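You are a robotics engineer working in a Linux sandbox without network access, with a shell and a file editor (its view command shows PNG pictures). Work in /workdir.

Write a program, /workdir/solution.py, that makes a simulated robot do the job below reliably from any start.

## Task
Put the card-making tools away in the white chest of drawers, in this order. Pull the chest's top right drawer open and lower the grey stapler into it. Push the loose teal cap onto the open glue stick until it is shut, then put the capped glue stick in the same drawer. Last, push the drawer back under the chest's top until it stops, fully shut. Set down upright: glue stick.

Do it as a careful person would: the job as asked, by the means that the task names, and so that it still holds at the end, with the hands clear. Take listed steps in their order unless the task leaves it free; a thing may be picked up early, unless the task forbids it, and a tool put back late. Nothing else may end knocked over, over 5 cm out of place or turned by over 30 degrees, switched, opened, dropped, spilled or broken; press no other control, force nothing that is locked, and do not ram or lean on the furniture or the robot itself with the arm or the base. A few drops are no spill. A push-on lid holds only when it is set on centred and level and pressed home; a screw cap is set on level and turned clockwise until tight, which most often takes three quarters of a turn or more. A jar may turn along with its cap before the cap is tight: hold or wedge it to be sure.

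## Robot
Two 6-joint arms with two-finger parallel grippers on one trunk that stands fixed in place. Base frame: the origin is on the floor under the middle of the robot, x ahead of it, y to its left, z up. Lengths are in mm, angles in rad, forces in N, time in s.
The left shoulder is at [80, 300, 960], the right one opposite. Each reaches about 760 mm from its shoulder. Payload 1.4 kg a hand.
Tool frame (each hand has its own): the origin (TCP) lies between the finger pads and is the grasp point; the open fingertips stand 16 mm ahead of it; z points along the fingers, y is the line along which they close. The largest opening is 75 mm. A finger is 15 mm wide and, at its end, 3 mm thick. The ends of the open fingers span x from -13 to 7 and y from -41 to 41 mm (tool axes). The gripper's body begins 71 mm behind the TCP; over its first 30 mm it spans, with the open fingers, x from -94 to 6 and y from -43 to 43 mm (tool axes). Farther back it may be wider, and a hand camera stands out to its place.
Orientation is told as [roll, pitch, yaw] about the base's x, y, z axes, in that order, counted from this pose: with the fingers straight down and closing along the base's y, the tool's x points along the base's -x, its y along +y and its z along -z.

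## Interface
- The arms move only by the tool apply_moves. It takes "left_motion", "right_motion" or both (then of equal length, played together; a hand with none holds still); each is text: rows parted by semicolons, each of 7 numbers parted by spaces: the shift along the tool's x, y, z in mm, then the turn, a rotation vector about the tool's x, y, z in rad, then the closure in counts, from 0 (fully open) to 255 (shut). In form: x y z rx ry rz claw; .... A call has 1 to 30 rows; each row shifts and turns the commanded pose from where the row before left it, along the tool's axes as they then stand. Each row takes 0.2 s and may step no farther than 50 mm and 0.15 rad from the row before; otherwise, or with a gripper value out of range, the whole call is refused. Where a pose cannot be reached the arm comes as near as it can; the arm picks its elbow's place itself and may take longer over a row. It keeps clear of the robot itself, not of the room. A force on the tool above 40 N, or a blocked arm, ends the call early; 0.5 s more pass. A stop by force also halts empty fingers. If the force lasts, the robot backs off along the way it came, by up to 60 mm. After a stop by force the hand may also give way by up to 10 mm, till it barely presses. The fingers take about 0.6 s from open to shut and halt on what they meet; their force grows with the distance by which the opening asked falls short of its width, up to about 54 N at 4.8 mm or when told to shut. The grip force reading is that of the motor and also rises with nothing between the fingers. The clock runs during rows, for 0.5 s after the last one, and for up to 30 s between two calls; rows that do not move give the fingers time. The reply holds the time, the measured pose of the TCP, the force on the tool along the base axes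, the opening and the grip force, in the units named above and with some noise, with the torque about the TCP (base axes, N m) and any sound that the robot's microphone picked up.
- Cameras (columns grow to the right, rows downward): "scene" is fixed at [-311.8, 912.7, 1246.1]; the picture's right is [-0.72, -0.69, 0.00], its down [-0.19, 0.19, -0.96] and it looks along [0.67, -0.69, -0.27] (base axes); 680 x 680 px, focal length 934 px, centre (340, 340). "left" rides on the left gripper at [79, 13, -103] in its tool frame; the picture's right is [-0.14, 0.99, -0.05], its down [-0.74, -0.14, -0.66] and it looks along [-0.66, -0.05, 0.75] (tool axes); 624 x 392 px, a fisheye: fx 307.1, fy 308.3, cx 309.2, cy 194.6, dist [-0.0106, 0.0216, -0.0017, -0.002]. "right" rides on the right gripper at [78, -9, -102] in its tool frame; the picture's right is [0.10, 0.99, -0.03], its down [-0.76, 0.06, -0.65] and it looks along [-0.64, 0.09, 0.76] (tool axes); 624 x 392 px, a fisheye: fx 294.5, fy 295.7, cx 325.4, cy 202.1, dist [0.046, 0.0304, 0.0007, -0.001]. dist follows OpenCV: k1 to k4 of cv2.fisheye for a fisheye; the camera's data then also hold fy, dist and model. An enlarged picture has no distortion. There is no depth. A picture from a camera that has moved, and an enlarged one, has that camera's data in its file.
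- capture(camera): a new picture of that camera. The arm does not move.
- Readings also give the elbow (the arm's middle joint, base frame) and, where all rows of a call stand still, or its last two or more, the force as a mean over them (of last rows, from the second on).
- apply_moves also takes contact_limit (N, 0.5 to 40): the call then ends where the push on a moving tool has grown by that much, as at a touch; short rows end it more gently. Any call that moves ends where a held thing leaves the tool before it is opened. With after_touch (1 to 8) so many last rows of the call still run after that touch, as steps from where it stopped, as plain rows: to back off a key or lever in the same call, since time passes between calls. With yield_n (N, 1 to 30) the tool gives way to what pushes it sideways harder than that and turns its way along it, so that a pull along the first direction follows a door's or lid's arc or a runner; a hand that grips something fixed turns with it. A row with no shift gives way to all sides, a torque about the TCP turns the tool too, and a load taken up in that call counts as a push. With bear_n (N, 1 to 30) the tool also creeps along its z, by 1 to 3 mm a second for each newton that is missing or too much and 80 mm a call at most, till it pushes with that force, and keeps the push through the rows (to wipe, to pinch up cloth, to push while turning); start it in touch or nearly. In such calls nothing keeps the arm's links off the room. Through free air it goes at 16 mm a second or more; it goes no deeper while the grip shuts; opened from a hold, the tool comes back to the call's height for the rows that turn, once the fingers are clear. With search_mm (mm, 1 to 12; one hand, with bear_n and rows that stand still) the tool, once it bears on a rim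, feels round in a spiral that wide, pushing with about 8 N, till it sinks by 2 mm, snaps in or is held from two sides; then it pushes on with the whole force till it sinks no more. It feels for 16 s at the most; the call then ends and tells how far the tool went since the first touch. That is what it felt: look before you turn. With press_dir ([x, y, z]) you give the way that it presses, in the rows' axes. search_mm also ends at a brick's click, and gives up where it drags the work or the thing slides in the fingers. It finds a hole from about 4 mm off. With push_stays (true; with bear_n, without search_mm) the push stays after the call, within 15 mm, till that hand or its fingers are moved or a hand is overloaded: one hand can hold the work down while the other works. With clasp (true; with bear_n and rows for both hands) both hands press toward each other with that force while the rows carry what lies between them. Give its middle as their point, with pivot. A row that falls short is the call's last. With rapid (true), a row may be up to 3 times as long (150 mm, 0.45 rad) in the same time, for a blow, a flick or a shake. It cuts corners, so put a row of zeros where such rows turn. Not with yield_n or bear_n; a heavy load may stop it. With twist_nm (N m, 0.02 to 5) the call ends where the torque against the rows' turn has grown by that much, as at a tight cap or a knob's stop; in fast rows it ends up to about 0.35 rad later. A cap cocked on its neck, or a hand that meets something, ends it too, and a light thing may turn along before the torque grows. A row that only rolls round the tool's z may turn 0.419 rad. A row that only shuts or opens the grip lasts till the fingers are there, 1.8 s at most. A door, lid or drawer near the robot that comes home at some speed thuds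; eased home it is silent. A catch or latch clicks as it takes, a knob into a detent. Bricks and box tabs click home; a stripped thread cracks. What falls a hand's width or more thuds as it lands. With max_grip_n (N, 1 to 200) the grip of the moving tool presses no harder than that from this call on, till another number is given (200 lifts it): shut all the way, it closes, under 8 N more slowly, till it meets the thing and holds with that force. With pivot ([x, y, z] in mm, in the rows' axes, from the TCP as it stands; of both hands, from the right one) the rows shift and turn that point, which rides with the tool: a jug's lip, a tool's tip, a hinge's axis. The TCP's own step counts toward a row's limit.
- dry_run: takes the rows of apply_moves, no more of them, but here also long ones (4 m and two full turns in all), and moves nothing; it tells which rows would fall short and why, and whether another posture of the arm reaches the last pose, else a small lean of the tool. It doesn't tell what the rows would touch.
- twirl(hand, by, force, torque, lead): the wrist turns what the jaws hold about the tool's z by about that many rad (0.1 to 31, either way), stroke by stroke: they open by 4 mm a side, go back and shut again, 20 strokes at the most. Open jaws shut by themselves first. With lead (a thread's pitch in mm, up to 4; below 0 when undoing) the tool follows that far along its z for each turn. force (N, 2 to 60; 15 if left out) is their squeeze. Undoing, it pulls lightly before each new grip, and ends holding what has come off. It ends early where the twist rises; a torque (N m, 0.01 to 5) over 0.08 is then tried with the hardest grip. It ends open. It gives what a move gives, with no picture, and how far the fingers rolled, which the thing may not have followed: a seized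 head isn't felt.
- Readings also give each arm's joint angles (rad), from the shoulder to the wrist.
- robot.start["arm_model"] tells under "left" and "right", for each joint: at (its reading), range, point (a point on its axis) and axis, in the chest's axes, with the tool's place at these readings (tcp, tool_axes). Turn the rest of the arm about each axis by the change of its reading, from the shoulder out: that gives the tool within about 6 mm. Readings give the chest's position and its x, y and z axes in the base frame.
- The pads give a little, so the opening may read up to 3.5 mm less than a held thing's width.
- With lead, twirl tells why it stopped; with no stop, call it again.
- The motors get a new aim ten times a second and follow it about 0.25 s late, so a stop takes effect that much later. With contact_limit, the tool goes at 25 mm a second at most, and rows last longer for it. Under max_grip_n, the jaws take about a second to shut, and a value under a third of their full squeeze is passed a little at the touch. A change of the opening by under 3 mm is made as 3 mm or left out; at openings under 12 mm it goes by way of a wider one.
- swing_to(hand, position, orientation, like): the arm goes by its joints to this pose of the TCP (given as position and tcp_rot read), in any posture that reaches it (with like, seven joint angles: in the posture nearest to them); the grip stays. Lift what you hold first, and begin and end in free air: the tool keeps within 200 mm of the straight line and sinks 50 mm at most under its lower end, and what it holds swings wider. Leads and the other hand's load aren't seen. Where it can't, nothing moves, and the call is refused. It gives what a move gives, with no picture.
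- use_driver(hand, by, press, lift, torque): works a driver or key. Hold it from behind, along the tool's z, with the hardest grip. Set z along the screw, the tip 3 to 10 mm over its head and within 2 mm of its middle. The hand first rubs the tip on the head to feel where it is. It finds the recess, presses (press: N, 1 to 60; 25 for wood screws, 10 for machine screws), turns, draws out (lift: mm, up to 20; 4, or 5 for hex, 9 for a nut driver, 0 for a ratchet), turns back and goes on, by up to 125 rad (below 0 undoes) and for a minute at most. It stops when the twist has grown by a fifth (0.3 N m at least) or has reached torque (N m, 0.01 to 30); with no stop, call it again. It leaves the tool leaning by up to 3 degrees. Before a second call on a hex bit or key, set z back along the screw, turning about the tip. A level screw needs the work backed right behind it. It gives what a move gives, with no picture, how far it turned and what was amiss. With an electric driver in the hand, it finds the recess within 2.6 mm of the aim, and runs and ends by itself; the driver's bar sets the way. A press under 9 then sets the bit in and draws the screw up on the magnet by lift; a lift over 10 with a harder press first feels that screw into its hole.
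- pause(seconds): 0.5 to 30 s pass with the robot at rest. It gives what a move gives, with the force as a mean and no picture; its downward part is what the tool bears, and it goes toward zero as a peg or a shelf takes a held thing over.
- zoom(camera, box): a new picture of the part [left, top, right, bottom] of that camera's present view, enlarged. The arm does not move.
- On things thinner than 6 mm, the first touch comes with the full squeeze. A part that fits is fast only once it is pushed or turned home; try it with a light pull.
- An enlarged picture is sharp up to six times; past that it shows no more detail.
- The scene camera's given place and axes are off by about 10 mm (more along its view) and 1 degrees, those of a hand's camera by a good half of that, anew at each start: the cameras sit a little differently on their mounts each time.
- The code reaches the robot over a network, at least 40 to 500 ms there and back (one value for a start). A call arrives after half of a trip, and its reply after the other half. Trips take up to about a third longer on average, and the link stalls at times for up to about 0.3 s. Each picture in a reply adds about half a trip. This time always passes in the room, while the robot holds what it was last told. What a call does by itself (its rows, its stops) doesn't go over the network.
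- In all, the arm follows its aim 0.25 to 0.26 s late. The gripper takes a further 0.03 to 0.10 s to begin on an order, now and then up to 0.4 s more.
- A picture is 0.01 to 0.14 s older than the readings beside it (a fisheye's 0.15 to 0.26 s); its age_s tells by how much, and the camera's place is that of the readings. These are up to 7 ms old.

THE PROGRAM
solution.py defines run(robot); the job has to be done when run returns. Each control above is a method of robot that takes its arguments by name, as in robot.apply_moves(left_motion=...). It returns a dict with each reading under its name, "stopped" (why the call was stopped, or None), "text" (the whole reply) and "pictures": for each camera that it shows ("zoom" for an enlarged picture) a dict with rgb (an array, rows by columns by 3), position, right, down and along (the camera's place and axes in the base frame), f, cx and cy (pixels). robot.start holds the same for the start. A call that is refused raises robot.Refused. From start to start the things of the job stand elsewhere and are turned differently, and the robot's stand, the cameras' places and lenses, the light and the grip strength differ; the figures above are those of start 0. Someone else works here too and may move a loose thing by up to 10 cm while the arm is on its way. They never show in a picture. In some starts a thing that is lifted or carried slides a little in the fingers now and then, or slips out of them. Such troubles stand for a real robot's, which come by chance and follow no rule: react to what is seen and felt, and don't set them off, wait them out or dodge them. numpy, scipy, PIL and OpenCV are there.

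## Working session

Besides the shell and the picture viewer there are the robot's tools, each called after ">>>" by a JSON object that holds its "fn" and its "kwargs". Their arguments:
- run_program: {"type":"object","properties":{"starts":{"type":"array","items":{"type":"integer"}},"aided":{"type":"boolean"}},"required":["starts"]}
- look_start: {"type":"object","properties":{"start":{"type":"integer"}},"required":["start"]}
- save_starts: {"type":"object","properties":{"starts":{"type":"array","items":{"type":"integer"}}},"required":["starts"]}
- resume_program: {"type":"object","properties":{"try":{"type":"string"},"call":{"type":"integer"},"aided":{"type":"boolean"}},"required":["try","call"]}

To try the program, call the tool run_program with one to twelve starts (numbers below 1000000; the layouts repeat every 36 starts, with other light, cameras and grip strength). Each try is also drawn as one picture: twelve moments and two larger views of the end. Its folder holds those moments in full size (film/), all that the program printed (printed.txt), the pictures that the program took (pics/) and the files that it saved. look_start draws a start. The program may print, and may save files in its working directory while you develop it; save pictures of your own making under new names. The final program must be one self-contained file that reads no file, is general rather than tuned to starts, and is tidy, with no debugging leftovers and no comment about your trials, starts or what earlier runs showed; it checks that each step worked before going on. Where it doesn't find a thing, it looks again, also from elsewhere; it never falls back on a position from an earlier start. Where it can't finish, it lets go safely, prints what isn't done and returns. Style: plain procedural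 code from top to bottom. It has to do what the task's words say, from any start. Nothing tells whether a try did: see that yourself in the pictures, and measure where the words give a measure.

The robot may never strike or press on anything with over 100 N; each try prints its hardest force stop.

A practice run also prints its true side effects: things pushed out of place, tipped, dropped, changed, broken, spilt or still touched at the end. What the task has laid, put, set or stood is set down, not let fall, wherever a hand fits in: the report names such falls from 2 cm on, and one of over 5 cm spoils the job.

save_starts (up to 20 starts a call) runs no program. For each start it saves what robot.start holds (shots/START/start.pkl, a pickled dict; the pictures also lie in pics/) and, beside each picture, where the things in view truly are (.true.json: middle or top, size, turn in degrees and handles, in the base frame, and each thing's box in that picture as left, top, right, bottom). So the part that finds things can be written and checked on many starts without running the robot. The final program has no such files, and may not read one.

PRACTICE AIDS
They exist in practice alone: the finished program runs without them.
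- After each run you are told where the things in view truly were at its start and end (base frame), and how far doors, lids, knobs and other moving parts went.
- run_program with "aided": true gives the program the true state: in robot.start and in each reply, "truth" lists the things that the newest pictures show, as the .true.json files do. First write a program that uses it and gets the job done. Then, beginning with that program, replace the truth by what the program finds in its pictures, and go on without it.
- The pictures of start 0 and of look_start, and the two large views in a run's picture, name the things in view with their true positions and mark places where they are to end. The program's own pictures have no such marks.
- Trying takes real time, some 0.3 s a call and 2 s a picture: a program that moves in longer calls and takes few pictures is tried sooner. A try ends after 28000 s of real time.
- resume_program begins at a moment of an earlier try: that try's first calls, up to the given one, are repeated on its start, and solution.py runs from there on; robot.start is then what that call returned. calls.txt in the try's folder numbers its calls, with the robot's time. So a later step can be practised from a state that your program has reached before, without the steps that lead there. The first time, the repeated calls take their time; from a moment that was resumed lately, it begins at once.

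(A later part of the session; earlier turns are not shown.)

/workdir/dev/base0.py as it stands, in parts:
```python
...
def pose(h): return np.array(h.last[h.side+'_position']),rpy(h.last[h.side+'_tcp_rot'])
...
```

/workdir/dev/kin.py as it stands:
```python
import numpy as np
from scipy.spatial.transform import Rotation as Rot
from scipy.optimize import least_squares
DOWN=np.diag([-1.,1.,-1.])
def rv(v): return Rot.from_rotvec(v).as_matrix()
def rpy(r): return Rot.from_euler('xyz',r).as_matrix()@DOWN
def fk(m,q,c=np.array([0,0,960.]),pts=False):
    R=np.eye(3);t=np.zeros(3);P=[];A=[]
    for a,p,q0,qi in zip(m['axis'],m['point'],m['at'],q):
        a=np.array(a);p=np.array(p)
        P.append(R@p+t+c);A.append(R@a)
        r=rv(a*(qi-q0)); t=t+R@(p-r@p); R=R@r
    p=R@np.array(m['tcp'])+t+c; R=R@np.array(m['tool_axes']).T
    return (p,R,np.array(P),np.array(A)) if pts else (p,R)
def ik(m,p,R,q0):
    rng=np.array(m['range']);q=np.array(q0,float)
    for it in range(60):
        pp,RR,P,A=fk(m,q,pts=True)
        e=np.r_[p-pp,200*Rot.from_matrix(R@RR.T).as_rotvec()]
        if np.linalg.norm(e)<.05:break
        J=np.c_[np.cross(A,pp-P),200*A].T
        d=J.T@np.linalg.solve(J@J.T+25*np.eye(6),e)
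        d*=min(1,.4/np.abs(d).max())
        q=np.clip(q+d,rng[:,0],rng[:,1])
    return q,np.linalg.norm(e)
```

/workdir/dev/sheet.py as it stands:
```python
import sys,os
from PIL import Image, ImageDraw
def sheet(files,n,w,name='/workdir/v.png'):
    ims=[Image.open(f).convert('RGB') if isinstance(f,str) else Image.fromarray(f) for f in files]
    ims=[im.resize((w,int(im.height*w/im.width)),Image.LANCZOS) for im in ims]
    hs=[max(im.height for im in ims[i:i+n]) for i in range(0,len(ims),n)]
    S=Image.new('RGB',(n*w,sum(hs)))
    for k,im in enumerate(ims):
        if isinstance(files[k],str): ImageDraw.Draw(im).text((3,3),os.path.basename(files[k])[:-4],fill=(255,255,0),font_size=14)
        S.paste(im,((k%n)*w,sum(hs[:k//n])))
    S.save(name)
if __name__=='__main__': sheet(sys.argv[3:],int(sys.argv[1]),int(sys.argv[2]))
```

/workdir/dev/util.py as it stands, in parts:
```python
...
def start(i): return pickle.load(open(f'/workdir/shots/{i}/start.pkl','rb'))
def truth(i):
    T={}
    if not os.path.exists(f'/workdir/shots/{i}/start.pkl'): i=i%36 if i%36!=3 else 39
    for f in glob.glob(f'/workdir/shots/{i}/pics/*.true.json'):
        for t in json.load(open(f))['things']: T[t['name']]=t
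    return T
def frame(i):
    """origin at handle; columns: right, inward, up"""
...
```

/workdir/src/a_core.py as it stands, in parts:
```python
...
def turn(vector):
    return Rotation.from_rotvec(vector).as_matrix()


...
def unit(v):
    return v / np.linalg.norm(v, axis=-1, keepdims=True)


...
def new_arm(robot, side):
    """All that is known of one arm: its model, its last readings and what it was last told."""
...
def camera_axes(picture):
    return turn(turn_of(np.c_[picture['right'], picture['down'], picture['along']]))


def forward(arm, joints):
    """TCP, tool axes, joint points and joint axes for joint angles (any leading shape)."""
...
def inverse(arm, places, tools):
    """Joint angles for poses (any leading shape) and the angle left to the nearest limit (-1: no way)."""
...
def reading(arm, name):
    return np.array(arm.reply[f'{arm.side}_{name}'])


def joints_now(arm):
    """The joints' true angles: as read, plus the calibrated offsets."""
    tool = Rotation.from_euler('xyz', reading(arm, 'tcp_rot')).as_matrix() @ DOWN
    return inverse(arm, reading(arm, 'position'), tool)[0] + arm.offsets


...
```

```bash
cd /workdir
cat > dev/t7.py <<'E'
from util import *
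exec(open('src/a_core.py').read())
for n,side in((1,'left'),(5,'right')):
    L=pickle.load(open(f'runs/007_start{n}/log.pkl','rb'))
    arm=new_arm(SimpleNamespace(start=L[0][1]),side);q0=None
    for tag,r in L:
        if tag in('go','step','dith'):
            arm.reply=r;q=joints_now(arm)
            if tag=='step' and q0 is None:q0=r['told']
            if tag=='go':
                if n==5:print(tag,np.round((q-r['told'])*1000,1))
            elif n==1 or tag=='dith':print(tag,round((r['told']-q0)[0]*1000),np.round((q-q0)*1000,1))
E
python3 dev/t7.py; cd runs/007_start20/pics; python3 /workdir/dev/sheet.py 4 480 $(ls *_right.png | tail -12)
```

```text
step 0 [  7.5  -2.1 -13.6   3.8  10.3  10.4]
step 0 [  7.5  -2.1 -13.6   3.8  10.3  10.4]
step 0 [  7.5  -2.1 -13.6   3.8  10.3  10.4]
step 5 [10.8  0.7 -6.5  3.8  9.9 11.5]
step 10 [12.3  3.9  5.7  4.6 10.6 12.9]
step 15 [14.9  6.4 12.3  6.4 10.7 13.5]
step 20 [22.3  9.9 18.5 14.  20.  20.8]
step 25 [24.1 17.  21.7 24.6 22.4 20.9]
step 30 [27.6 20.4 26.3 24.7 23.6 28.3]
step 35 [31.5 25.9 31.4 30.2 24.1 28.5]
step 40 [36.6 34.2 29.7 37.9 32.  36.7]
step 40 [36.6 34.2 29.7 37.9 32.  36.7]
step 40 [36.6 34.2 29.7 37.9 32.  36.7]
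step 35 [35.5 34.  30.1 39.7 31.4 35.8]
step 30 [31.7 33.4 30.6 35.8 29.2 35. ]
step 25 [29.9 32.3 30.9 29.4 27.6 28. ]
step 20 [24.8 30.8 29.9 26.7 24.7 27.9]
step 15 [23.5 24.7 21.6 16.1 23.1 22. ]
step 10 [16.3 20.9 20.7 13.5 17.2 20.1]
step 5 [11.1 18.5  8.7 10.9 13.6 10.4]
step 0 [ 6.1 15.  -2.4  9.5  7.5  7. ]
step -5 [ 0.5  7.5 -1.7 -0.8  1.1 -2.8]
step -10 [-2.5  4.1 -1.9 -2.2 -0.7 -1.1]
step -15 [ -7.2  -0.2 -14.   -4.8  -4.4  -8.9]
step -20 [-14.3  -7.4 -13.4 -20.1 -15.  -16.1]
step -20 [-14.3  -7.4 -13.  -20.5 -15.  -16.1]
step -20 [-14.3  -7.4 -13.  -20.5 -15.  -16.1]
dith 0 [ 0.2 -0.8  0.7  3.2 -0.9 -1.3]
dith 0 [ 0.6 -5.3  8.1 -3.8 -2.7 -1. ]
dith 2 [4.2 3.9 4.  4.1 2.5 3.7]
dith 4 [ 6.7  8.9 -0.2  6.3  5.8  5.8]
dith 2 [5.3 5.2 0.4 4.4 3.1 4.6]
dith 0 [ 2.6 -2.  -1.4 -0.5  3.5  0.7]
dith -2 [-0.5 -5.9  2.5  3.4  1.8 -0.2]
dith -4 [ 0.6 -8.1 -3.1 -4.8 -0.9  1.5]
dith -4 [-2.9 -1.9 -3.6 -0.5 -4.4 -6.3]
dith 10 [12.8 12.7  6.7 13.7 10.1 12.7]
dith 0 [-2.  -0.2  7.8 -2.6 -2.1 -3.1]
go [ 9.7  6.9 -4.8 -9.  -1.6  1.6]
go [  0.9  -2.    6.1  -5.3   4.6 -12. ]
go [ -0.3  10.7 -10.6   4.    3.7  -0.1]
go [ -6.3 -10.   11.4   6.7 -11.    4.3]
go [ 4.2  8.4 11.8 -9.9  0.3 -5.9]
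go [-1.3  5.8 -2.5  0.7  2.1 -6.8]
go [ 0.1  1.8 -4.6  1.2  5.4  1. ]
go [-3.2  7.7 -5.7  3.  -7.   0.8]
go [-5.9  4.1 12.9 -7.5 -1.3  6.4]
go [ -1.1 -11.2  -3.8   4.9  -7.5   7.2]
go [ 1.1 -4.5  5.3 -4.9  1.6 -6.7]
go [-1.3 -7.9  7.6  5.3  6.7 -3. ]
dith 0 [-1.1  4.2 -2.8  1.6  0.3 -2.5]
dith 0 [-0.9 -1.6  5.5 -2.9 -3.6 -2.4]
dith 2 [-2.8  2.8  5.3 -0.1  0.1  0.2]
dith 4 [2.6 5.2 8.8 3.  4.3 0.5]
dith 2 [0.8 4.2 2.8 3.  0.5 0.7]
dith 0 [ 0.1  1.1 -2.6  4.4 -3.  -1.5]
dith -2 [-2.4 -4.4  5.  -2.6 -2.2 -6.1]
dith -4 [-4.8 -2.1 -1.  -2.9 -3.  -7.2]
dith -4 [-3.7 -6.9 -2.7  2.5 -2.4 -6.3]
dith 10 [ 6.6  8.1 12.6  8.3  7.6  5.6]
dith 0 [-3.3  2.7  2.7  1.6 -4.1 -6. ]
```

View /workdir/v.png

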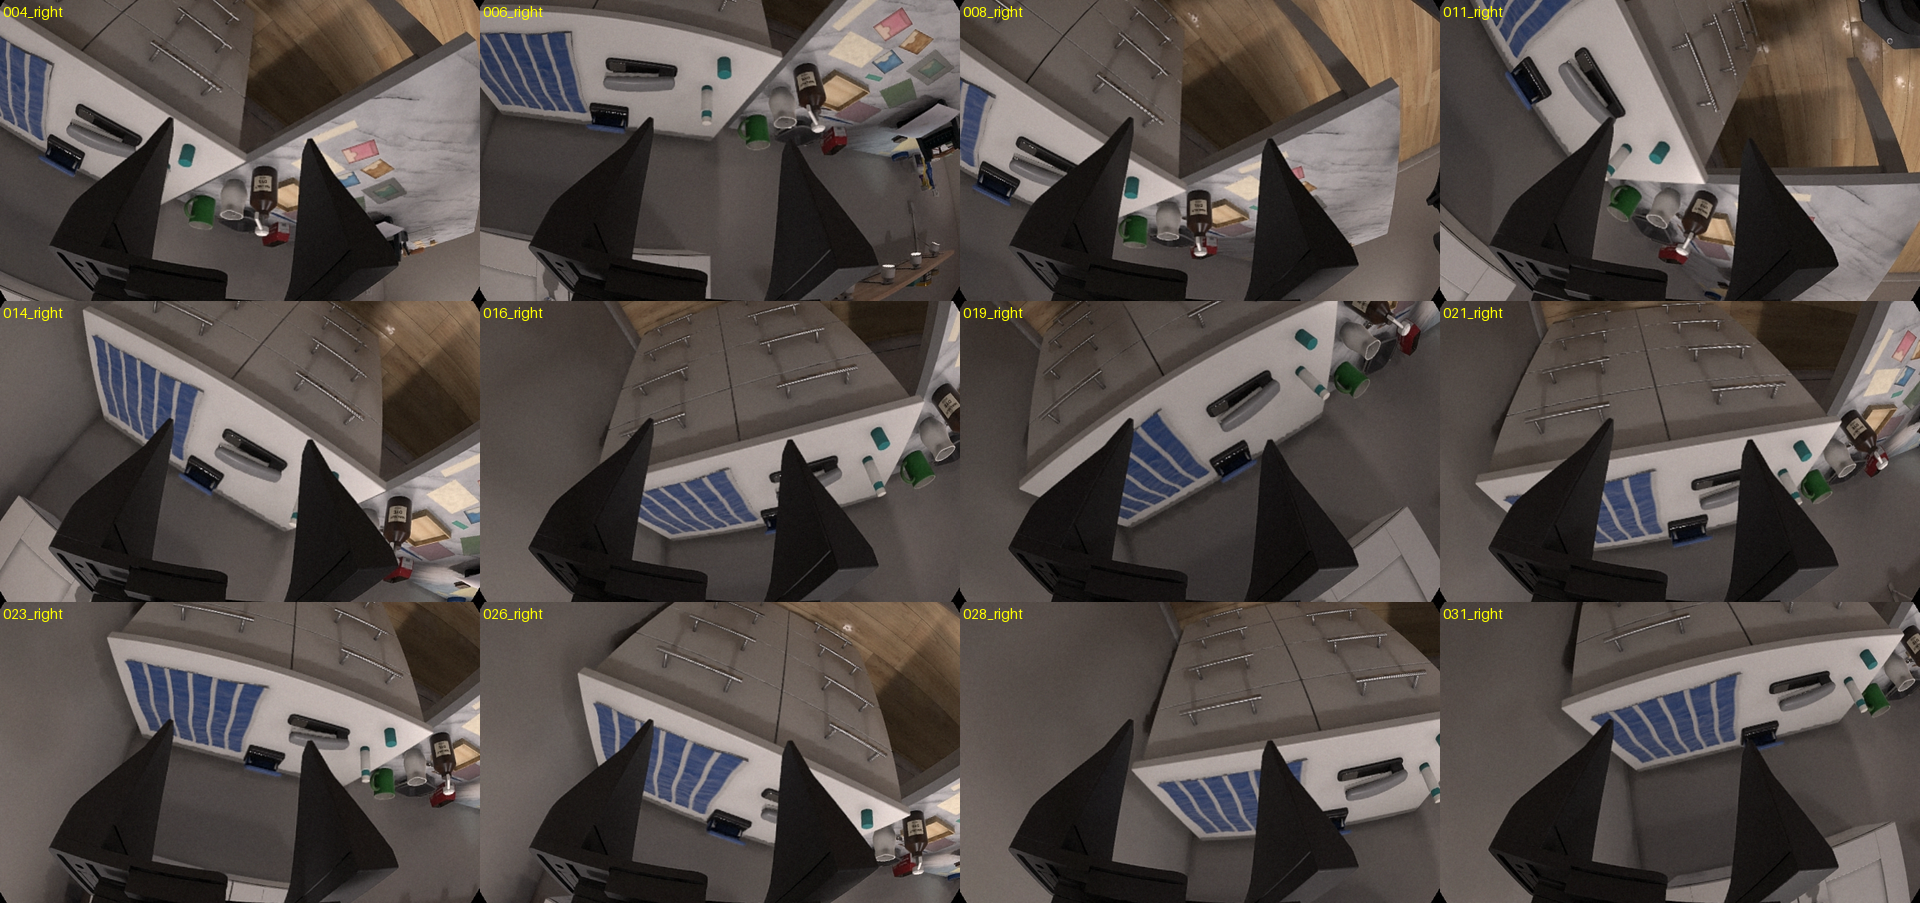

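```bash
cd /workdir; cat > src/b_camera.py <<'E'


# ---------------------------------------------------------------- cameras

def as_view(arm, picture):
    """A hand camera's picture, with the joint readings and the opening that it was taken at."""
    tool = camera_axes(picture) @ arm.stated_mount[1].T
    read = inverse(arm, picture['position'] - tool @ arm.stated_mount[0], tool)[0]
    view = SimpleNamespace(
        rgb=picture['rgb'], read=read, opening=float(reading(arm, 'grip_width')), dist=picture.get('dist'),
        focal=np.array([picture['f'], picture.get('fy', picture['f'])]),
        centre=np.array([picture['cx'], picture['cy']]) - 0.5)
    view.place, view.axes = camera_pose(arm, read)
    view.free = free_of_gripper(arm, view)
    return view


def camera_pose(arm, read):
    place, tool = forward(arm, read + arm.offsets)[:2]
    return place + tool @ arm.mount[0], tool @ arm.mount[1]


def project(view, points):
    """Pixels of points in space; what lies behind the camera comes out far off the picture."""
    local = (points - view.place) @ view.axes
    aside = np.maximum(np.linalg.norm(local[..., :2], axis=-1, keepdims=True), 1e-9)
    angle = np.arctan2(aside, local[..., 2:])
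    if view.dist is None:
        radius = np.tan(np.minimum(angle, 1.5))
    else:
        radius = np.where(angle < 1.3, angle * np.polyval(np.r_[view.dist[::-1], 1], angle ** 2), 3 * angle)
    return local[..., :2] / aside * radius * view.focal + view.centre


def sight_lines(view, pixels):
    """Unit rays through pixels, in the camera's own axes."""
    flat = (np.asarray(pixels, float) - view.centre) / view.focal
    radius = np.maximum(np.linalg.norm(flat, axis=-1, keepdims=True), 1e-9)
    angle = np.arctan(radius)
    if view.dist is not None:
        for _ in range(12):
            angle = radius / np.polyval(np.r_[view.dist[::-1], 1], angle ** 2)
    return np.concatenate([flat / radius * np.sin(angle), np.cos(angle)], -1)


def free_of_gripper(arm, view):
    """The pixels that show the room, not the fingers, the gripper's body or the rim of the lens."""
    place, tool = forward(arm, view.read + arm.offsets)[:2]
    half = view.opening / 2
    solids = [[(x, y, z) for x in (-94, 10) for y in (-48, 48) for z in (-62, -95)]]
    for side in (-1, 1):
        tip = [(x, side * (half + y), 18) for x in (-9, 9) for y in (-2, 5)]
        root = [(x, side * (half + y), -66) for x, y in ((9, -2), (9, 32), (-94, -2), (-94, 12))]
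        solids.append(tip + root)
    free = np.ones(view.rgb.shape[:2], np.uint8)
    for corners in map(np.array, solids):
        share = np.linspace(0, 1, 7)[:, None, None, None]
        filled = (corners[:, None] * share + corners * (1 - share)).reshape(-1, 3)
        cv2.fillConvexPoly(free, cv2.convexHull(project(view, place + filled @ tool.T).astype(np.int32)), 0)
    if view.dist is not None:
        rows, columns = np.indices(free.shape)
        free[np.hypot(columns - view.centre[0], rows - view.centre[1]) > 1.04 * view.focal[0]] = 0
    return free


def sample(image, pixels, outside=0.0):
    return ndimage.map_coordinates(image, [pixels[..., 1], pixels[..., 0]], float, order=1, cval=outside)


def is_free(view, pixels):
    return sample(view.free, pixels) > 0.99


def look(arm):
    return as_view(arm, arm.robot.capture(camera=arm.side)['pictures'][arm.side])


# ---------------------------------------------------------------- self-calibration

def features(view):
    """Rays and descriptions of the picture's distinct spots."""
    grey = cv2.cvtColor(view.rgb, cv2.COLOR_RGB2GRAY)
    grey = (255 * np.clip(grey / np.percentile(grey, 99.5), 0, 1) ** 0.7).astype(np.uint8)
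    finder = cv2.SIFT_create(700, contrastThreshold=0.012, edgeThreshold=7, enable_precise_upscale=True)
    spots, looks = finder.detectAndCompute(grey, cv2.erode(view.free, np.ones((21, 21), np.uint8)))
    if len(spots) < 2:
        return np.zeros((0, 3)), np.zeros((0, 128))
    return sight_lines(view, [spot.pt for spot in spots]), unit(np.sqrt(looks))


def ray_gap(place_a, ray_a, place_b, ray_b):
    """The angle by which two rays miss each other."""
    base = unit(place_b - place_a)
    across_a, across_b = np.cross(base, ray_a), np.cross(base, ray_b)
    return (across_a * ray_b).sum(-1) / np.sqrt((across_a ** 2).sum(-1) + (across_b ** 2).sum(-1))


def match_features(arm, views, found, gate):
    """Pairs of spots that look alike and whose rays nearly meet: view numbers and rays of both."""
    places, axes = camera_pose(arm, np.array([view.read for view in views]))
    pairs = []
    for a, (rays_a, looks_a) in enumerate(found):
        for b, (rays_b, looks_b) in enumerate(found[:a]):
            if min(len(rays_a), len(rays_b)) < 2:
                continue
            unlike = np.sqrt(np.maximum(2 - 2 * looks_a @ looks_b.T, 0))
            best, second = np.partition(unlike, 1, axis=1)[:, :2].T
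            i, k = np.arange(len(best)), unlike.argmin(1)
            gap = ray_gap(places[a], rays_a @ axes[a].T, places[b], rays_b[k] @ axes[b].T)
            good = (best < 0.8 * second) & (best < 0.5) & (unlike.argmin(0)[k] == i) & (np.abs(gap) < gate)
            pairs.append((np.full(good.sum(), a), rays_a[good], np.full(good.sum(), b), rays_b[k[good]]))
    return [np.concatenate(part) for part in zip(*pairs)]


def calibrate(arm, views):
    """Find the joints' offsets and the camera's mount that make the views agree. True if they do."""
    found = [features(view) for view in views]
    read = np.array([view.read for view in views])
    spread = np.r_[0.008, 0.008, 0.04, 0.04, 0.06, [3.5] * 3, [0.007] * 3]

    def misfit(values, pairs):
        error = values * spread
        arm.offsets = np.r_[0, error[:5]]
        arm.mount = (arm.stated_mount[0] + error[5:8], turn(error[8:]) @ arm.stated_mount[1])
        places, axes = camera_pose(arm, read)
        a, rays_a, b, rays_b = pairs
        return ray_gap(places[a], np.einsum('nij,nj->ni', axes[a], rays_a),
                       places[b], np.einsum('nij,nj->ni', axes[b], rays_b))

    def cost(values, pairs, noise):
        gap = misfit(values, pairs) / noise
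        return np.r_[np.sign(gap) * np.sqrt(np.log1p(gap ** 2)), values]

    values = np.zeros(11)
    misfit(values, match_features(arm, views, found, 0.15))
    for gate, noise in ((0.15, 0.01), (0.03, 0.003), (0.008, 0.0015)):
        pairs = match_features(arm, views, found, gate)
        values = least_squares(cost, values, args=(pairs, noise), max_nfev=30).x
        gaps = misfit(values, pairs)
    for view in views:
        view.place, view.axes = camera_pose(arm, view.read)
        view.free = free_of_gripper(arm, view)
    note('calibrate', len(gaps), np.median(np.abs(gaps)) * 1000, np.degrees(arm.offsets), values[5:])  # DEV
    return (np.abs(gaps) < 0.002).sum() > 250
E
cat > src/dev_note.py <<'E'


def note(*things):  # DEV
    text = ' '.join(np.array2string(np.asarray(t), precision=2, suppress_small=True, max_line_width=300) if isinstance(t, (np.ndarray, float, np.floating)) else str(t) for t in things)  # DEV
    if globals().get('OFFLINE'): print(text)  # DEV
    else: open('notes.txt', 'a').write(text + '\n')  # DEV
E
cat > dev/load.py <<'E'
from util import *
import time
OFFLINE=True
for f in sorted(glob.glob('/workdir/src/*.py')): exec(compile(open(f).read(),f,'exec'))
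SV=[1,2,5,8,9,13,15,20,22,25,26,46]
def survey_log(n,run='007'):
    L=pickle.load(open(f'/workdir/runs/{run}_start{n}/log.pkl','rb'))
    side=[list(r['pictures'])[0] for t,r in L if t=='v'][0]
    arm=new_arm(SimpleNamespace(start=L[0][1]),side)
    return arm,[as_view(arm,r['pictures'][side]) for t,r in L if t=='v']
def calibrated(n):
    f=f'/workdir/dev/cal{n}.pkl'
    if not os.path.exists(f):
        arm,views=survey_log(n);calibrate(arm,views);pickle.dump((arm,views),open(f,'wb'))
    return pickle.load(open(f,'rb'))
def draw(v,pts=(),k=2,col=(255,0,0),im=None,r=1,gain=1.3):
    if im is None: im=cv2.resize(np.clip(v.rgb*gain,0,255).astype(np.uint8),None,fx=k,fy=k,interpolation=cv2.INTER_CUBIC)
    if len(pts):
      for p in project(v,np.reshape(pts,(-1,3))):
        if abs(p).max()<5000:cv2.circle(im,tuple(np.round(((p+.5)*k-.5)*16).astype(int).tolist()),int(r*16),col,-1,cv2.LINE_AA,4)
    return im
E
cat > dev/t8.py <<'E'
from load import *
ims=[]
for n in SV:
    t=time.time();arm,views=calibrated(n)
    v=views[0];p,R=forward(arm,v.read+arm.offsets)[:2]
    v.rgb=np.percentile([w.rgb for w in views],85,axis=0).astype(np.uint8)
    pts=p+np.array([(x,s*37.5,z) for s in(-1,1) for x,z in((6,16),(6,0),(6,-30),(-7,16))])@R.T
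    im=draw(v,pts,3,r=2);e=cv2.resize(v.free,None,fx=3,fy=3);im[e!=cv2.erode(e,None)]=(0,255,0)
    c=(project(v,p)*3).astype(int);ims.append(im[c[1]-130:c[1]+300,c[0]-400:c[0]+400])
sheet(ims,3,640)
E
python3 dev/t8.py
```

```text
calibrate 1681 1.24 [ 0.    0.46  2.11 -1.8   0.51  2.2 ] [-1.86  0.09  0.04  0.75 -0.26 -0.12]
calibrate 1362 1.49 [ 0.    0.57 -0.15 -4.63 -1.54  0.44] [ 1.69  2.62 -4.24  0.03  2.01 -0.66]
calibrate 1941 1.55 [ 0.    0.86  1.53 -3.05  0.48  0.76] [ 0.64  0.55 -2.41  0.29 -0.98 -0.12]
calibrate 1214 1.49 [ 0.    0.05  1.29  1.11  2.48 -4.39] [-0.65  1.04 -1.86  0.19 -0.34 -0.12]
calibrate 1761 1.49 [ 0.    0.17  1.94 -5.22  2.64  0.01] [ 0.87  1.22 -0.13 -0.79  0.43 -0.29]
calibrate 1416 1.39 [ 0.    0.44  1.7  -5.76 -1.67 -1.8 ] [-1.03 -0.54  0.2   0.87 -1.61  0.17]
calibrate 1607 1.38 [0.   0.88 1.61 1.14 0.24 1.68] [ 1.37  0.13 -1.76  0.77  0.03 -0.  ]
calibrate 1738 1.44 [ 0.    0.59  1.76 -4.1   1.18 -1.76] [-1.67 -1.69  0.86 -0.3  -0.76  0.37]
calibrate 1195 1.15 [ 0.    0.14  1.02  1.75  0.21 -0.48] [ 2.84  1.07 -5.08  0.17  1.19 -0.21]
calibrate 2056 1.4 [ 0.    0.16  1.96 -2.   -1.1   1.45] [ 1.98  0.81 -1.7  -0.61 -1.41 -0.23]
calibrate 1960 1.36 [ 0.    0.51  0.87 -1.84 -0.17 -1.07] [ 5.18  0.11 -4.54 -1.32  0.68 -0.16]
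calibrate 1179 1.33 [0.   0.86 0.99 2.05 1.72 1.73] [-1.55  0.39  2.99 -0.34 -1.37 -0.17]
```

View /workdir/v.png

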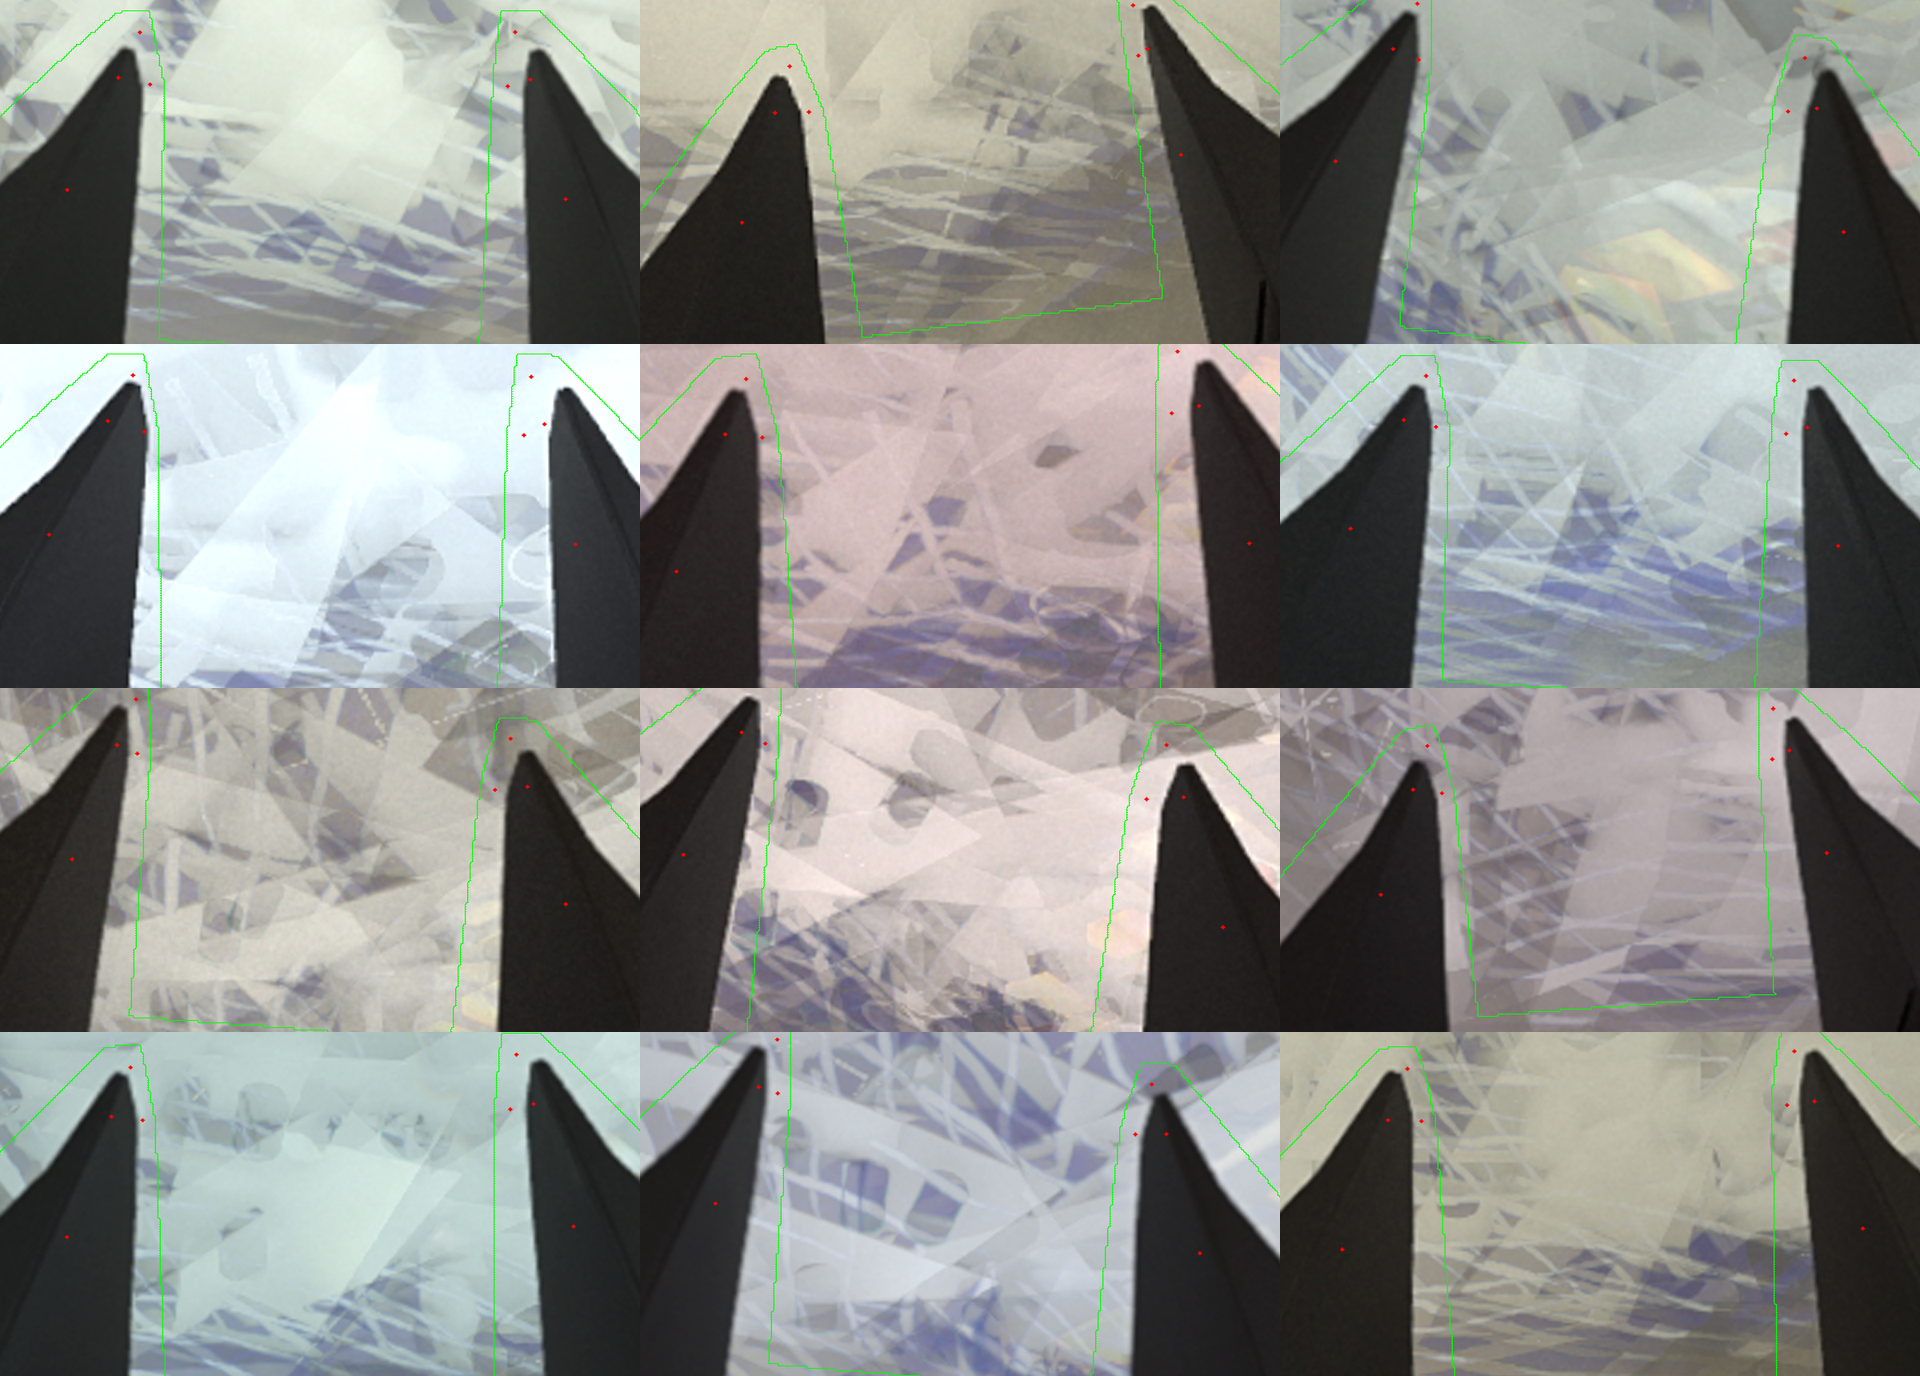

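```bash
cd /workdir; python3 - <<'E'
s=open('src/b_camera.py').read()
s=s.replace('''def calibrate(arm, views):''','''def fingertip_rays(arm, views):
    """Rays to the two open fingertips: they stay dark in every view while the room passes behind them."""
    view = views[0]
    place, tool = forward(arm, view.read + arm.offsets)[:2]
    grey = np.percentile([v.rgb.mean(2) for v in views], 80, axis=0)
    grid = np.stack(np.meshgrid(*[np.arange(-35, 35, 0.25)] * 2), -1)
    rays = []
    for tip in FINGERTIPS:
        end, inside = project(view, place + np.array([tip, tip * [1, 1.05, -0.8]]) @ tool.T)
        patch = sample(grey, end + grid)
        dark = ndimage.label(patch < 0.65 * sample(grey, inside[None]) + 0.35 * np.median(patch))[0]
        pixels = end + grid[dark == np.bincount(dark[dark > 0]).argmax()]
        ahead = pixels @ unit(end - inside)
        rays.append(sight_lines(view, pixels[ahead > ahead.max() - view.focal[0] / 80].mean(0)))
    return np.array(rays)


FINGERTIPS = np.array([[4.0, -39.0, 14.0], [4.0, 39.0, 14.0]])


def calibrate(arm, views):''')
open('src/b_camera.py','w').write(s)
E
cat > dev/t9.py <<'E'
from load import *
O=[]
for n in SV:
    arm,views=survey_log(n);r=fingertip_rays(arm,views)@arm.mount[1].T
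    x=arm.mount[0]+r*((14-arm.mount[0][2])/r[:,2:]);print(n,x[:,:2].ravel());O.append(x[:,:2].ravel())
print(np.mean(O,0));O=[]
for n in os.listdir('shots'):
    if n=='3':continue
    s=start(n)
    for side in('left','right'):
        arm=new_arm(SimpleNamespace(start=s),side)
        try:r=fingertip_rays(arm,[as_view(arm,s['pictures'][side])])@arm.mount[1].T
        except: continue
        x=arm.mount[0]+r*((14-arm.mount[0][2])/r[:,2:])
        if abs(x[0,0]-x[1,0])<2.5 and abs(x[1,1]-x[0,1]-79)<8:O.append(x[:,:2].ravel())
O=np.array(O);print(len(O),O.mean(0),O.std(0),np.std(O[:,3]-O[:,1]),np.std(O[:,2]-O[:,0]))
E
python3 dev/t9.py
```

```text
1 [  8.86 -39.9    8.42  42.42]
2 [  5.41 -43.29   7.03  24.57]
5 [  7.89 -37.62   8.16  37.09]
8 [ 10.67 -37.99  10.08  38.52]
9 [  0.46 -44.08   0.71  36.58]
13 [  8.49 -36.35   9.4   44.52]
15 [  3.01 -38.61   2.15  38.89]
20 [  7.29 -34.59   7.3   49.01]
22 [  2.29 -37.17  21.62  24.47]
25 [  3.   -40.37   3.1   36.16]
26 [ 16.74 -26.35  16.98  21.71]
46 [  5.45 -45.52   5.83  42.19]
[  6.63 -38.49   8.4   36.34]
50 [  5.84 -39.11   5.77  39.32] [3.17 3.64 3.02 4.19] 3.636144077328655 0.5000884602333793
```

```bash
cd /workdir; cat > dev/t9b.py <<'E'
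from load import *
ims=[]
for n in (2,22,26,46,20,9):
    arm,views=survey_log(n);r=fingertip_rays(arm,views)
    v=views[0];p,R=forward(arm,v.read+arm.offsets)[:2]
    v.rgb=np.percentile([w.rgb for w in views],80,axis=0).astype(np.uint8)
    im=draw(v,p+FINGERTIPS@R.T,2,r=2);draw(v,v.place+100*r@v.axes.T,2,(0,255,0),im,2);ims.append(im[150:600,250:1000])
sheet(ims,3,500)
E
python3 dev/t9b.py
```

```text
(no output)
```

View /workdir/v.png

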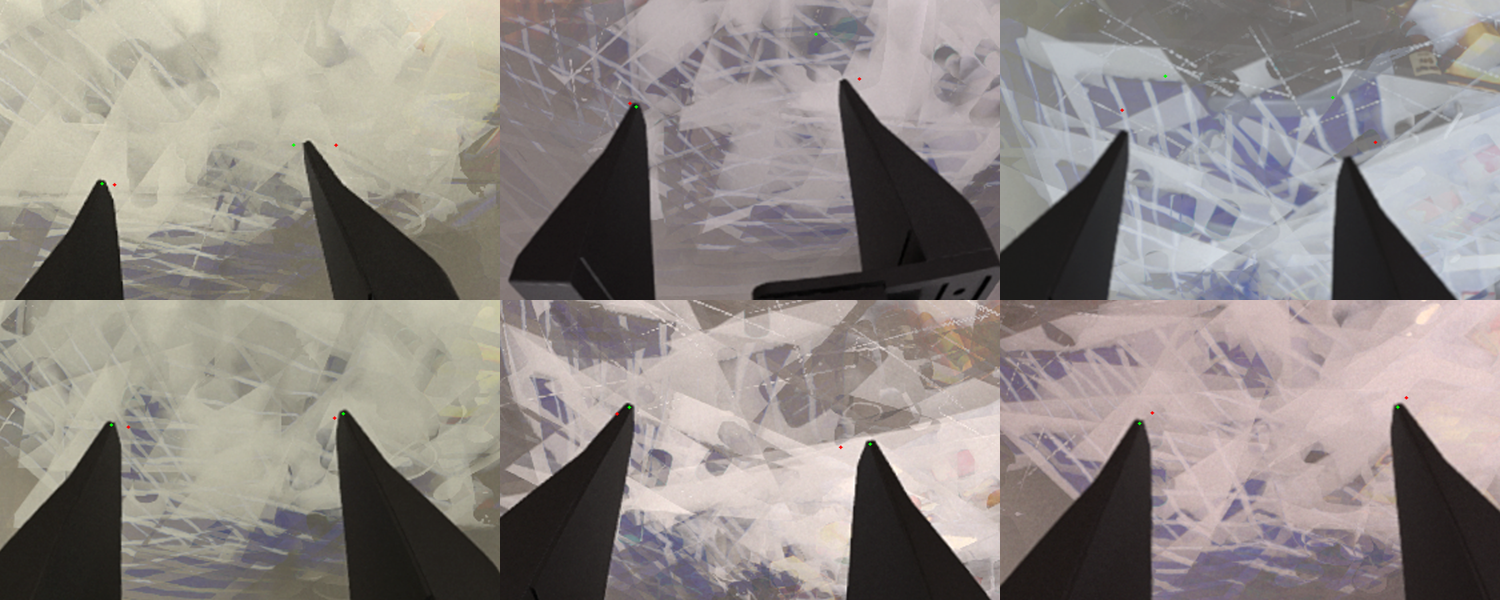

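```bash
cd /workdir; python3 - <<'E'
s=open('src/b_camera.py').read()
s=s.replace("0.65 * sample(grey, inside[None]) + 0.35","0.65 * np.percentile(patch, 2) + 0.35")
s=s.replace("np.arange(-35, 35, 0.25)","np.arange(-45, 45, 0.25)")
s=s.replace("[[4.0, -39.0, 14.0], [4.0, 39.0, 14.0]]","[[5.8, -39.2, 14.0], [5.8, 39.2, 14.0]]")
open('src/b_camera.py','w').write(s)
E
python3 dev/t9.py | tail -2
cat > dev/t10.py <<'E'
from load import *
def cal2(arm,views,play,flex=False,lens=False):
    found=[features(v) for v in views];read=np.array([v.read for v in views]);N=len(views)
    tips=fingertip_rays(arm,views)
    spread=np.r_[.02,.02,.05,.05,.06,[6.]*3,[.007]*3,.01*lens,[play]*(6*N)]
    def misfit(x,pairs):
        e=x*spread;arm.offsets=np.r_[0,e[:5]];arm.mount=(arm.stated_mount[0]+e[5:8],turn(e[8:11])@arm.stated_mount[1])
        P,A=camera_pose(arm,read+e[12:].reshape(N,6));a,ra,b,rb=pairs
        k=[1,1,1+e[11]]
        return ray_gap(P[a],np.einsum('nij,nj->ni',A[a],unit(ra*k)),P[b],np.einsum('nij,nj->ni',A[b],unit(rb*k)))
    def cost(x,pairs,noise):
        g=misfit(x,pairs)/noise
        t=(unit(FINGERTIPS-arm.mount[0])@arm.mount[1]-tips).ravel()/.001
        return np.r_[np.sign(g)*np.sqrt(np.log1p(g*g)),x,t]
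    x=np.zeros(len(spread))
    for gate,noise in((.15,.01),(.03,.003),(.008,.0015)):
        pairs=match_features(arm,views,found,gate);s=least_squares(cost,x,args=(pairs,noise),max_nfev=20);x=s.x;g=misfit(x,pairs)
    sd=np.sqrt(np.diag(np.linalg.inv(s.jac.T@s.jac)))*spread
    e=x*spread
    return e,np.median(abs(g)),sd
if __name__=='__main__':
 for n in (1,8,46,2,5,20,26):
  for play in (1e-6,.003):
    arm,views=survey_log(n);e,g,sd=cal2(arm,views,play)
    read=np.array([v.read for v in views]);d=np.sign(np.diff(read,axis=0));dev=e[12:].reshape(-1,6)[1:]
    print(n,'%.2f'%(g*1e3),np.degrees(e[:5]),e[5:8],np.degrees(e[8:11]),'sd',np.degrees(sd[:5]),'play',dev.std(0)*1e3,'corr',(dev*d).mean(0)*1e3)
E
python3 dev/t10.py
```

```text
[  4.83 -39.5    5.01  38.33]
62 [  4.8  -39.56   4.83  38.51] [3.65 4.44 3.58 4.62] 3.4172119037940627 0.545020114552168
1 1.35 [ 0.9   1.49 -1.61  0.57  2.08] [-5.1  -1.18  4.19] [ 0.28 -0.2  -0.31] sd [0.08 0.11 0.11 0.02 0.13] play [0. 0. 0. 0. 0. 0.] corr [-0. -0. -0. -0. -0. -0.]
1 0.72 [ 0.98 -0.01 -0.01  0.59  2.28] [-6.4  -1.33  5.9 ] [ 0.19 -0.1  -0.17] sd [0.21 0.42 0.38 0.2  0.22] play [1.25 1.31 0.94 1.45 2.06 1.67] corr [-0.73 -0.21  0.16 -0.23 -1.35 -1.06]
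8 1.58 [ 0.33  1.16  0.96  2.52 -4.91] [-1.9  -1.25 -4.05] [-0.18 -0.1  -0.83] sd [0.06 0.13 0.12 0.02 0.12] play [0. 0. 0. 0. 0. 0.] corr [-0. -0. -0. -0. -0. -0.]
8 0.83 [ 0.04 -0.    2.42  2.55 -4.8 ] [-2.74 -0.61 -2.71] [-0.03 -0.07 -0.41] sd [0.21 0.44 0.39 0.2  0.23] play [1.55 1.66 0.9  1.33 1.54 1.47] corr [-0.95  0.36 -0.07 -0.61 -1.18 -0.98]
46 1.35 [1.16 0.72 2.02 1.72 1.9 ] [-6.71  0.8  12.06] [-0.22 -0.4   0.02] sd [0.08 0.13 0.11 0.02 0.14] play [0. 0. 0. 0. 0. 0.] corr [-0.  0. -0. -0. -0. -0.]
46 0.80 [0.86 0.16 2.97 1.88 2.3 ] [-7.35  1.15 12.75] [-0.1  -0.34  0.13] sd [0.25 0.51 0.45 0.2  0.24] play [1.37 1.42 0.88 1.66 1.81 1.65] corr [-0.58 -0.09 -0.07 -0.2  -1.02 -0.59]
2 1.53 [ 0.81 -0.59 -4.42 -1.5   1.  ] [  6.03   8.98 -12.9 ] [-0.1   0.79  0.14] sd [0.09 0.14 0.13 0.02 0.15] play [0. 0. 0. 0. 0. 0.] corr [-0.  0. -0. -0. -0. -0.]
2 0.95 [ 0.62 -1.53 -3.2  -1.78  1.05] [  4.74   8.34 -11.06] [-0.34  0.79  0.32] sd [0.24 0.52 0.45 0.21 0.25] play [1.58 1.35 1.12 1.56 1.15 1.33] corr [-0.78  0.06 -0.37  0.15 -0.41 -0.55]
5 1.53 [ 1.05  1.29 -2.99  0.45  0.61] [ 2.78  0.24 -5.99] [ 0.   -0.44  0.01] sd [0.07 0.12 0.12 0.02 0.14] play [0. 0. 0. 0. 0. 0.] corr [-0.  0. -0. -0. -0. -0.]
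5 0.72 [ 0.25  0.73 -1.86  0.52  0.54] [ 2.09  0.65 -5.17] [ 0.09 -0.36  0.22] sd [0.26 0.52 0.44 0.2  0.23] play [1.5  1.32 1.07 1.26 1.88 2.14] corr [-0.5   0.07  0.08 -0.59 -1.32 -1.27]
20 1.48 [ 0.92  1.09 -3.7   1.18 -1.54] [-4.7  -7.12  6.78] [-0.15 -0.43 -0.11] sd [0.08 0.12 0.11 0.02 0.14] play [0. 0. 0. 0. 0. 0.] corr [-0.  0. -0. -0. -0. -0.]
20 0.81 [ 0.34  0.66 -2.93  1.12 -1.82] [-5.72 -6.43  7.55] [ 0.07 -0.21  0.04] sd [0.26 0.53 0.45 0.19 0.23] play [1.33 1.2  1.   1.8  2.06 1.6 ] corr [-0.57 -0.04  0.22 -0.7  -1.36 -0.95]
26 1.42 [ 0.68  0.54 -1.65 -0.14 -1.52] [ 19.05   1.96 -13.93] [-0.5   0.18  0.41] sd [0.08 0.1  0.09 0.02 0.15] play [0. 0. 0. 0. 0. 0.] corr [-0.  0. -0. -0. -0. -0.]
26 0.76 [ 0.12  0.03 -0.73 -0.13 -1.54] [ 17.58   2.13 -12.4 ] [-0.4   0.33  0.27] sd [0.23 0.47 0.4  0.2  0.23] play [1.29 1.18 1.14 1.49 1.98 1.88] corr [-0.49  0.29  0.19 -0.25 -1.23 -1.42]
```

```bash
cd /workdir; python3 - <<'E'
s=open('src/b_camera.py').read()
s=s[:s.index('def calibrate(')]+'''def calibrate(arm, views):
    """Find the joints' offsets and the camera's mount that make the views agree. True if they do."""
    found = [features(view) for view in views]
    tips = fingertip_rays(arm, views)
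    read = np.array([view.read for view in views])
    play = np.tile([0.0015, 0.001, 0.001, 0.002, 0.002, 0.002], len(views))
    spread = np.r_[0.01, 0.01, 0.04, 0.04, 0.06, [8.0] * 3, [0.007] * 3, play]

    def gaps(values, pairs):
        error = values * spread
        arm.offsets = np.r_[0, error[:5]]
        arm.mount = (arm.stated_mount[0] + error[5:8], turn(error[8:11]) @ arm.stated_mount[1])
        places, axes = camera_pose(arm, read + error[11:].reshape(-1, 6))
        for view, place, axis in zip(views, places, axes):
            view.place, view.axes = place, axis
        a, rays_a, b, rays_b = pairs
        return ray_gap(places[a], np.einsum('nij,nj->ni', axes[a], rays_a),
                       places[b], np.einsum('nij,nj->ni', axes[b], rays_b))

    def cost(values, pairs, noise):
        gap = gaps(values, pairs) / noise
        tip_gap = (unit(FINGERTIPS - arm.mount[0]) @ arm.mount[1] - tips).ravel() / 0.0015
        return np.r_[np.sign(gap) * np.sqrt(np.log1p(gap ** 2)), tip_gap, values]

    values = np.zeros(len(spread))
    for gate, noise in ((0.15, 0.01), (0.03, 0.003), (0.006, 0.0015)):
        pairs = match_features(views, found, gate)
        values = least_squares(cost, values, args=(pairs, noise), max_nfev=15).x
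        left = np.abs(gaps(values, pairs))
    for view in views:
        view.free = free_of_gripper(arm, view)
    note('calibrate', (left < 0.002).sum(), len(left), np.median(left) * 1000, np.degrees(arm.offsets), values[5:11], np.abs(values).max())  # DEV
    return (left < 0.002).sum() > 200 and np.abs(values).max() < 6
'''
s=s.replace("def match_features(arm, views, found, gate):","def match_features(views, found, gate):")
s=s.replace("    places, axes = camera_pose(arm, np.array([view.read for view in views]))\n    pairs = []","    pairs = []")
s=s.replace("ray_gap(places[a], rays_a @ axes[a].T, places[b], rays_b[k] @ axes[b].T)","ray_gap(views[a].place, rays_a @ views[a].axes.T, views[b].place, rays_b[k] @ views[b].axes.T)")
s=s.replace('''    place, tool = forward(arm, view.read + arm.offsets)[:2]
''','''    place, tool = tool_in(arm, view)
''')
s=s.replace('''def project(view''','''def tool_in(arm, view):
    """The TCP and the tool's axes that belong to a view's camera pose."""
    tool = view.axes @ arm.mount[1].T
    return view.place - tool @ arm.mount[0], tool


def project(view''')
s=s.replace("[[5.8, -39.2, 14.0], [5.8, 39.2, 14.0]]","[[5.0, -39.1, 14.0], [5.0, 39.1, 14.0]]")
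open('src/b_camera.py','w').write(s)
E
rm dev/cal*.pkl
cat > dev/t11.py <<'E'
from load import *
import warnings;warnings.simplefilter('ignore')
ims=[]
for n in SV:
    t=time.time();arm,views=calibrated(n);h,F=frame(n)
    U,W=np.meshgrid(np.arange(-650,300,1.5),np.arange(550,-50,-1.5));P=h+np.stack([U,W,U*0+107],-1)@F.T
    S=[]
    for v in views:
        px=project(v,P).astype(np.float32);im=cv2.remap(v.rgb,px,None,cv2.INTER_LINEAR).astype(float);im[~is_free(v,px)]=np.nan;S.append(im)
    ims.append(np.nan_to_num(np.nanmedian(S,0)).astype(np.uint8))
sheet(ims,3,634)
E
python3 dev/t11.py
```

```text
calibrate 1366 1662 0.72 [ 0.    0.79 -0.44  0.61  0.38  2.24] [-0.92 -0.24  0.79 -0.16 -0.38 -0.46] 2.35
calibrate 1016 1322 0.88 [ 0.    0.37 -1.06 -3.39 -1.5   1.16] [ 0.49  1.1  -1.39 -0.32  2.01  0.76] 2.01
calibrate 1557 1896 0.7 [ 0.    0.34  0.47 -1.61  0.53  0.67] [ 0.14  0.05 -0.58  0.07 -1.04  0.18] 1.73
calibrate 918 1188 0.83 [ 0.    0.12 -0.15  2.56  2.58 -4.76] [-0.44 -0.08 -0.32 -0.15 -0.27 -1.09] 1.57
calibrate 1389 1720 0.76 [ 0.    0.28 -0.17 -3.02  2.63  0.21] [ 0.22  0.3   0.42 -1.06  0.41 -0.49] 1.56
calibrate 1069 1367 0.85 [ 0.    0.24 -0.08 -3.69 -1.54 -1.36] [-0.65 -0.36  0.62  0.87 -1.66  1.16] 1.71
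calibrate 1280 1566 0.78 [ 0.    0.84 -0.25  3.13  0.62  1.97] [ 0.42 -0.11 -0.18 -0.13 -0.12 -0.86] 1.74
calibrate 1368 1689 0.8 [ 0.    0.3   0.33 -2.5   1.11 -1.54] [-0.84 -0.83  1.    0.07 -0.61 -0.26] 1.61
calibrate 989 1168 0.66 [ 0.    0.26 -0.11  2.82  0.07  0.  ] [ 1.12  0.27 -1.6  -0.76  1.31  0.58] 1.64
calibrate 1645 2009 0.69 [ 0.    0.07  0.45 -0.19 -0.86  1.4 ] [ 0.56  0.25 -0.2  -0.1  -1.31 -0.42] 1.88
calibrate 1486 1893 0.72 [ 0.    0.1  -0.16 -0.42 -0.05 -1.42] [ 2.09  0.22 -1.5  -1.26  0.65  0.44] 2.09
calibrate 914 1151 0.81 [0.   0.52 0.35 3.16 1.87 2.05] [-0.97  0.15  1.62 -0.05 -1.3   0.08] 1.62
```

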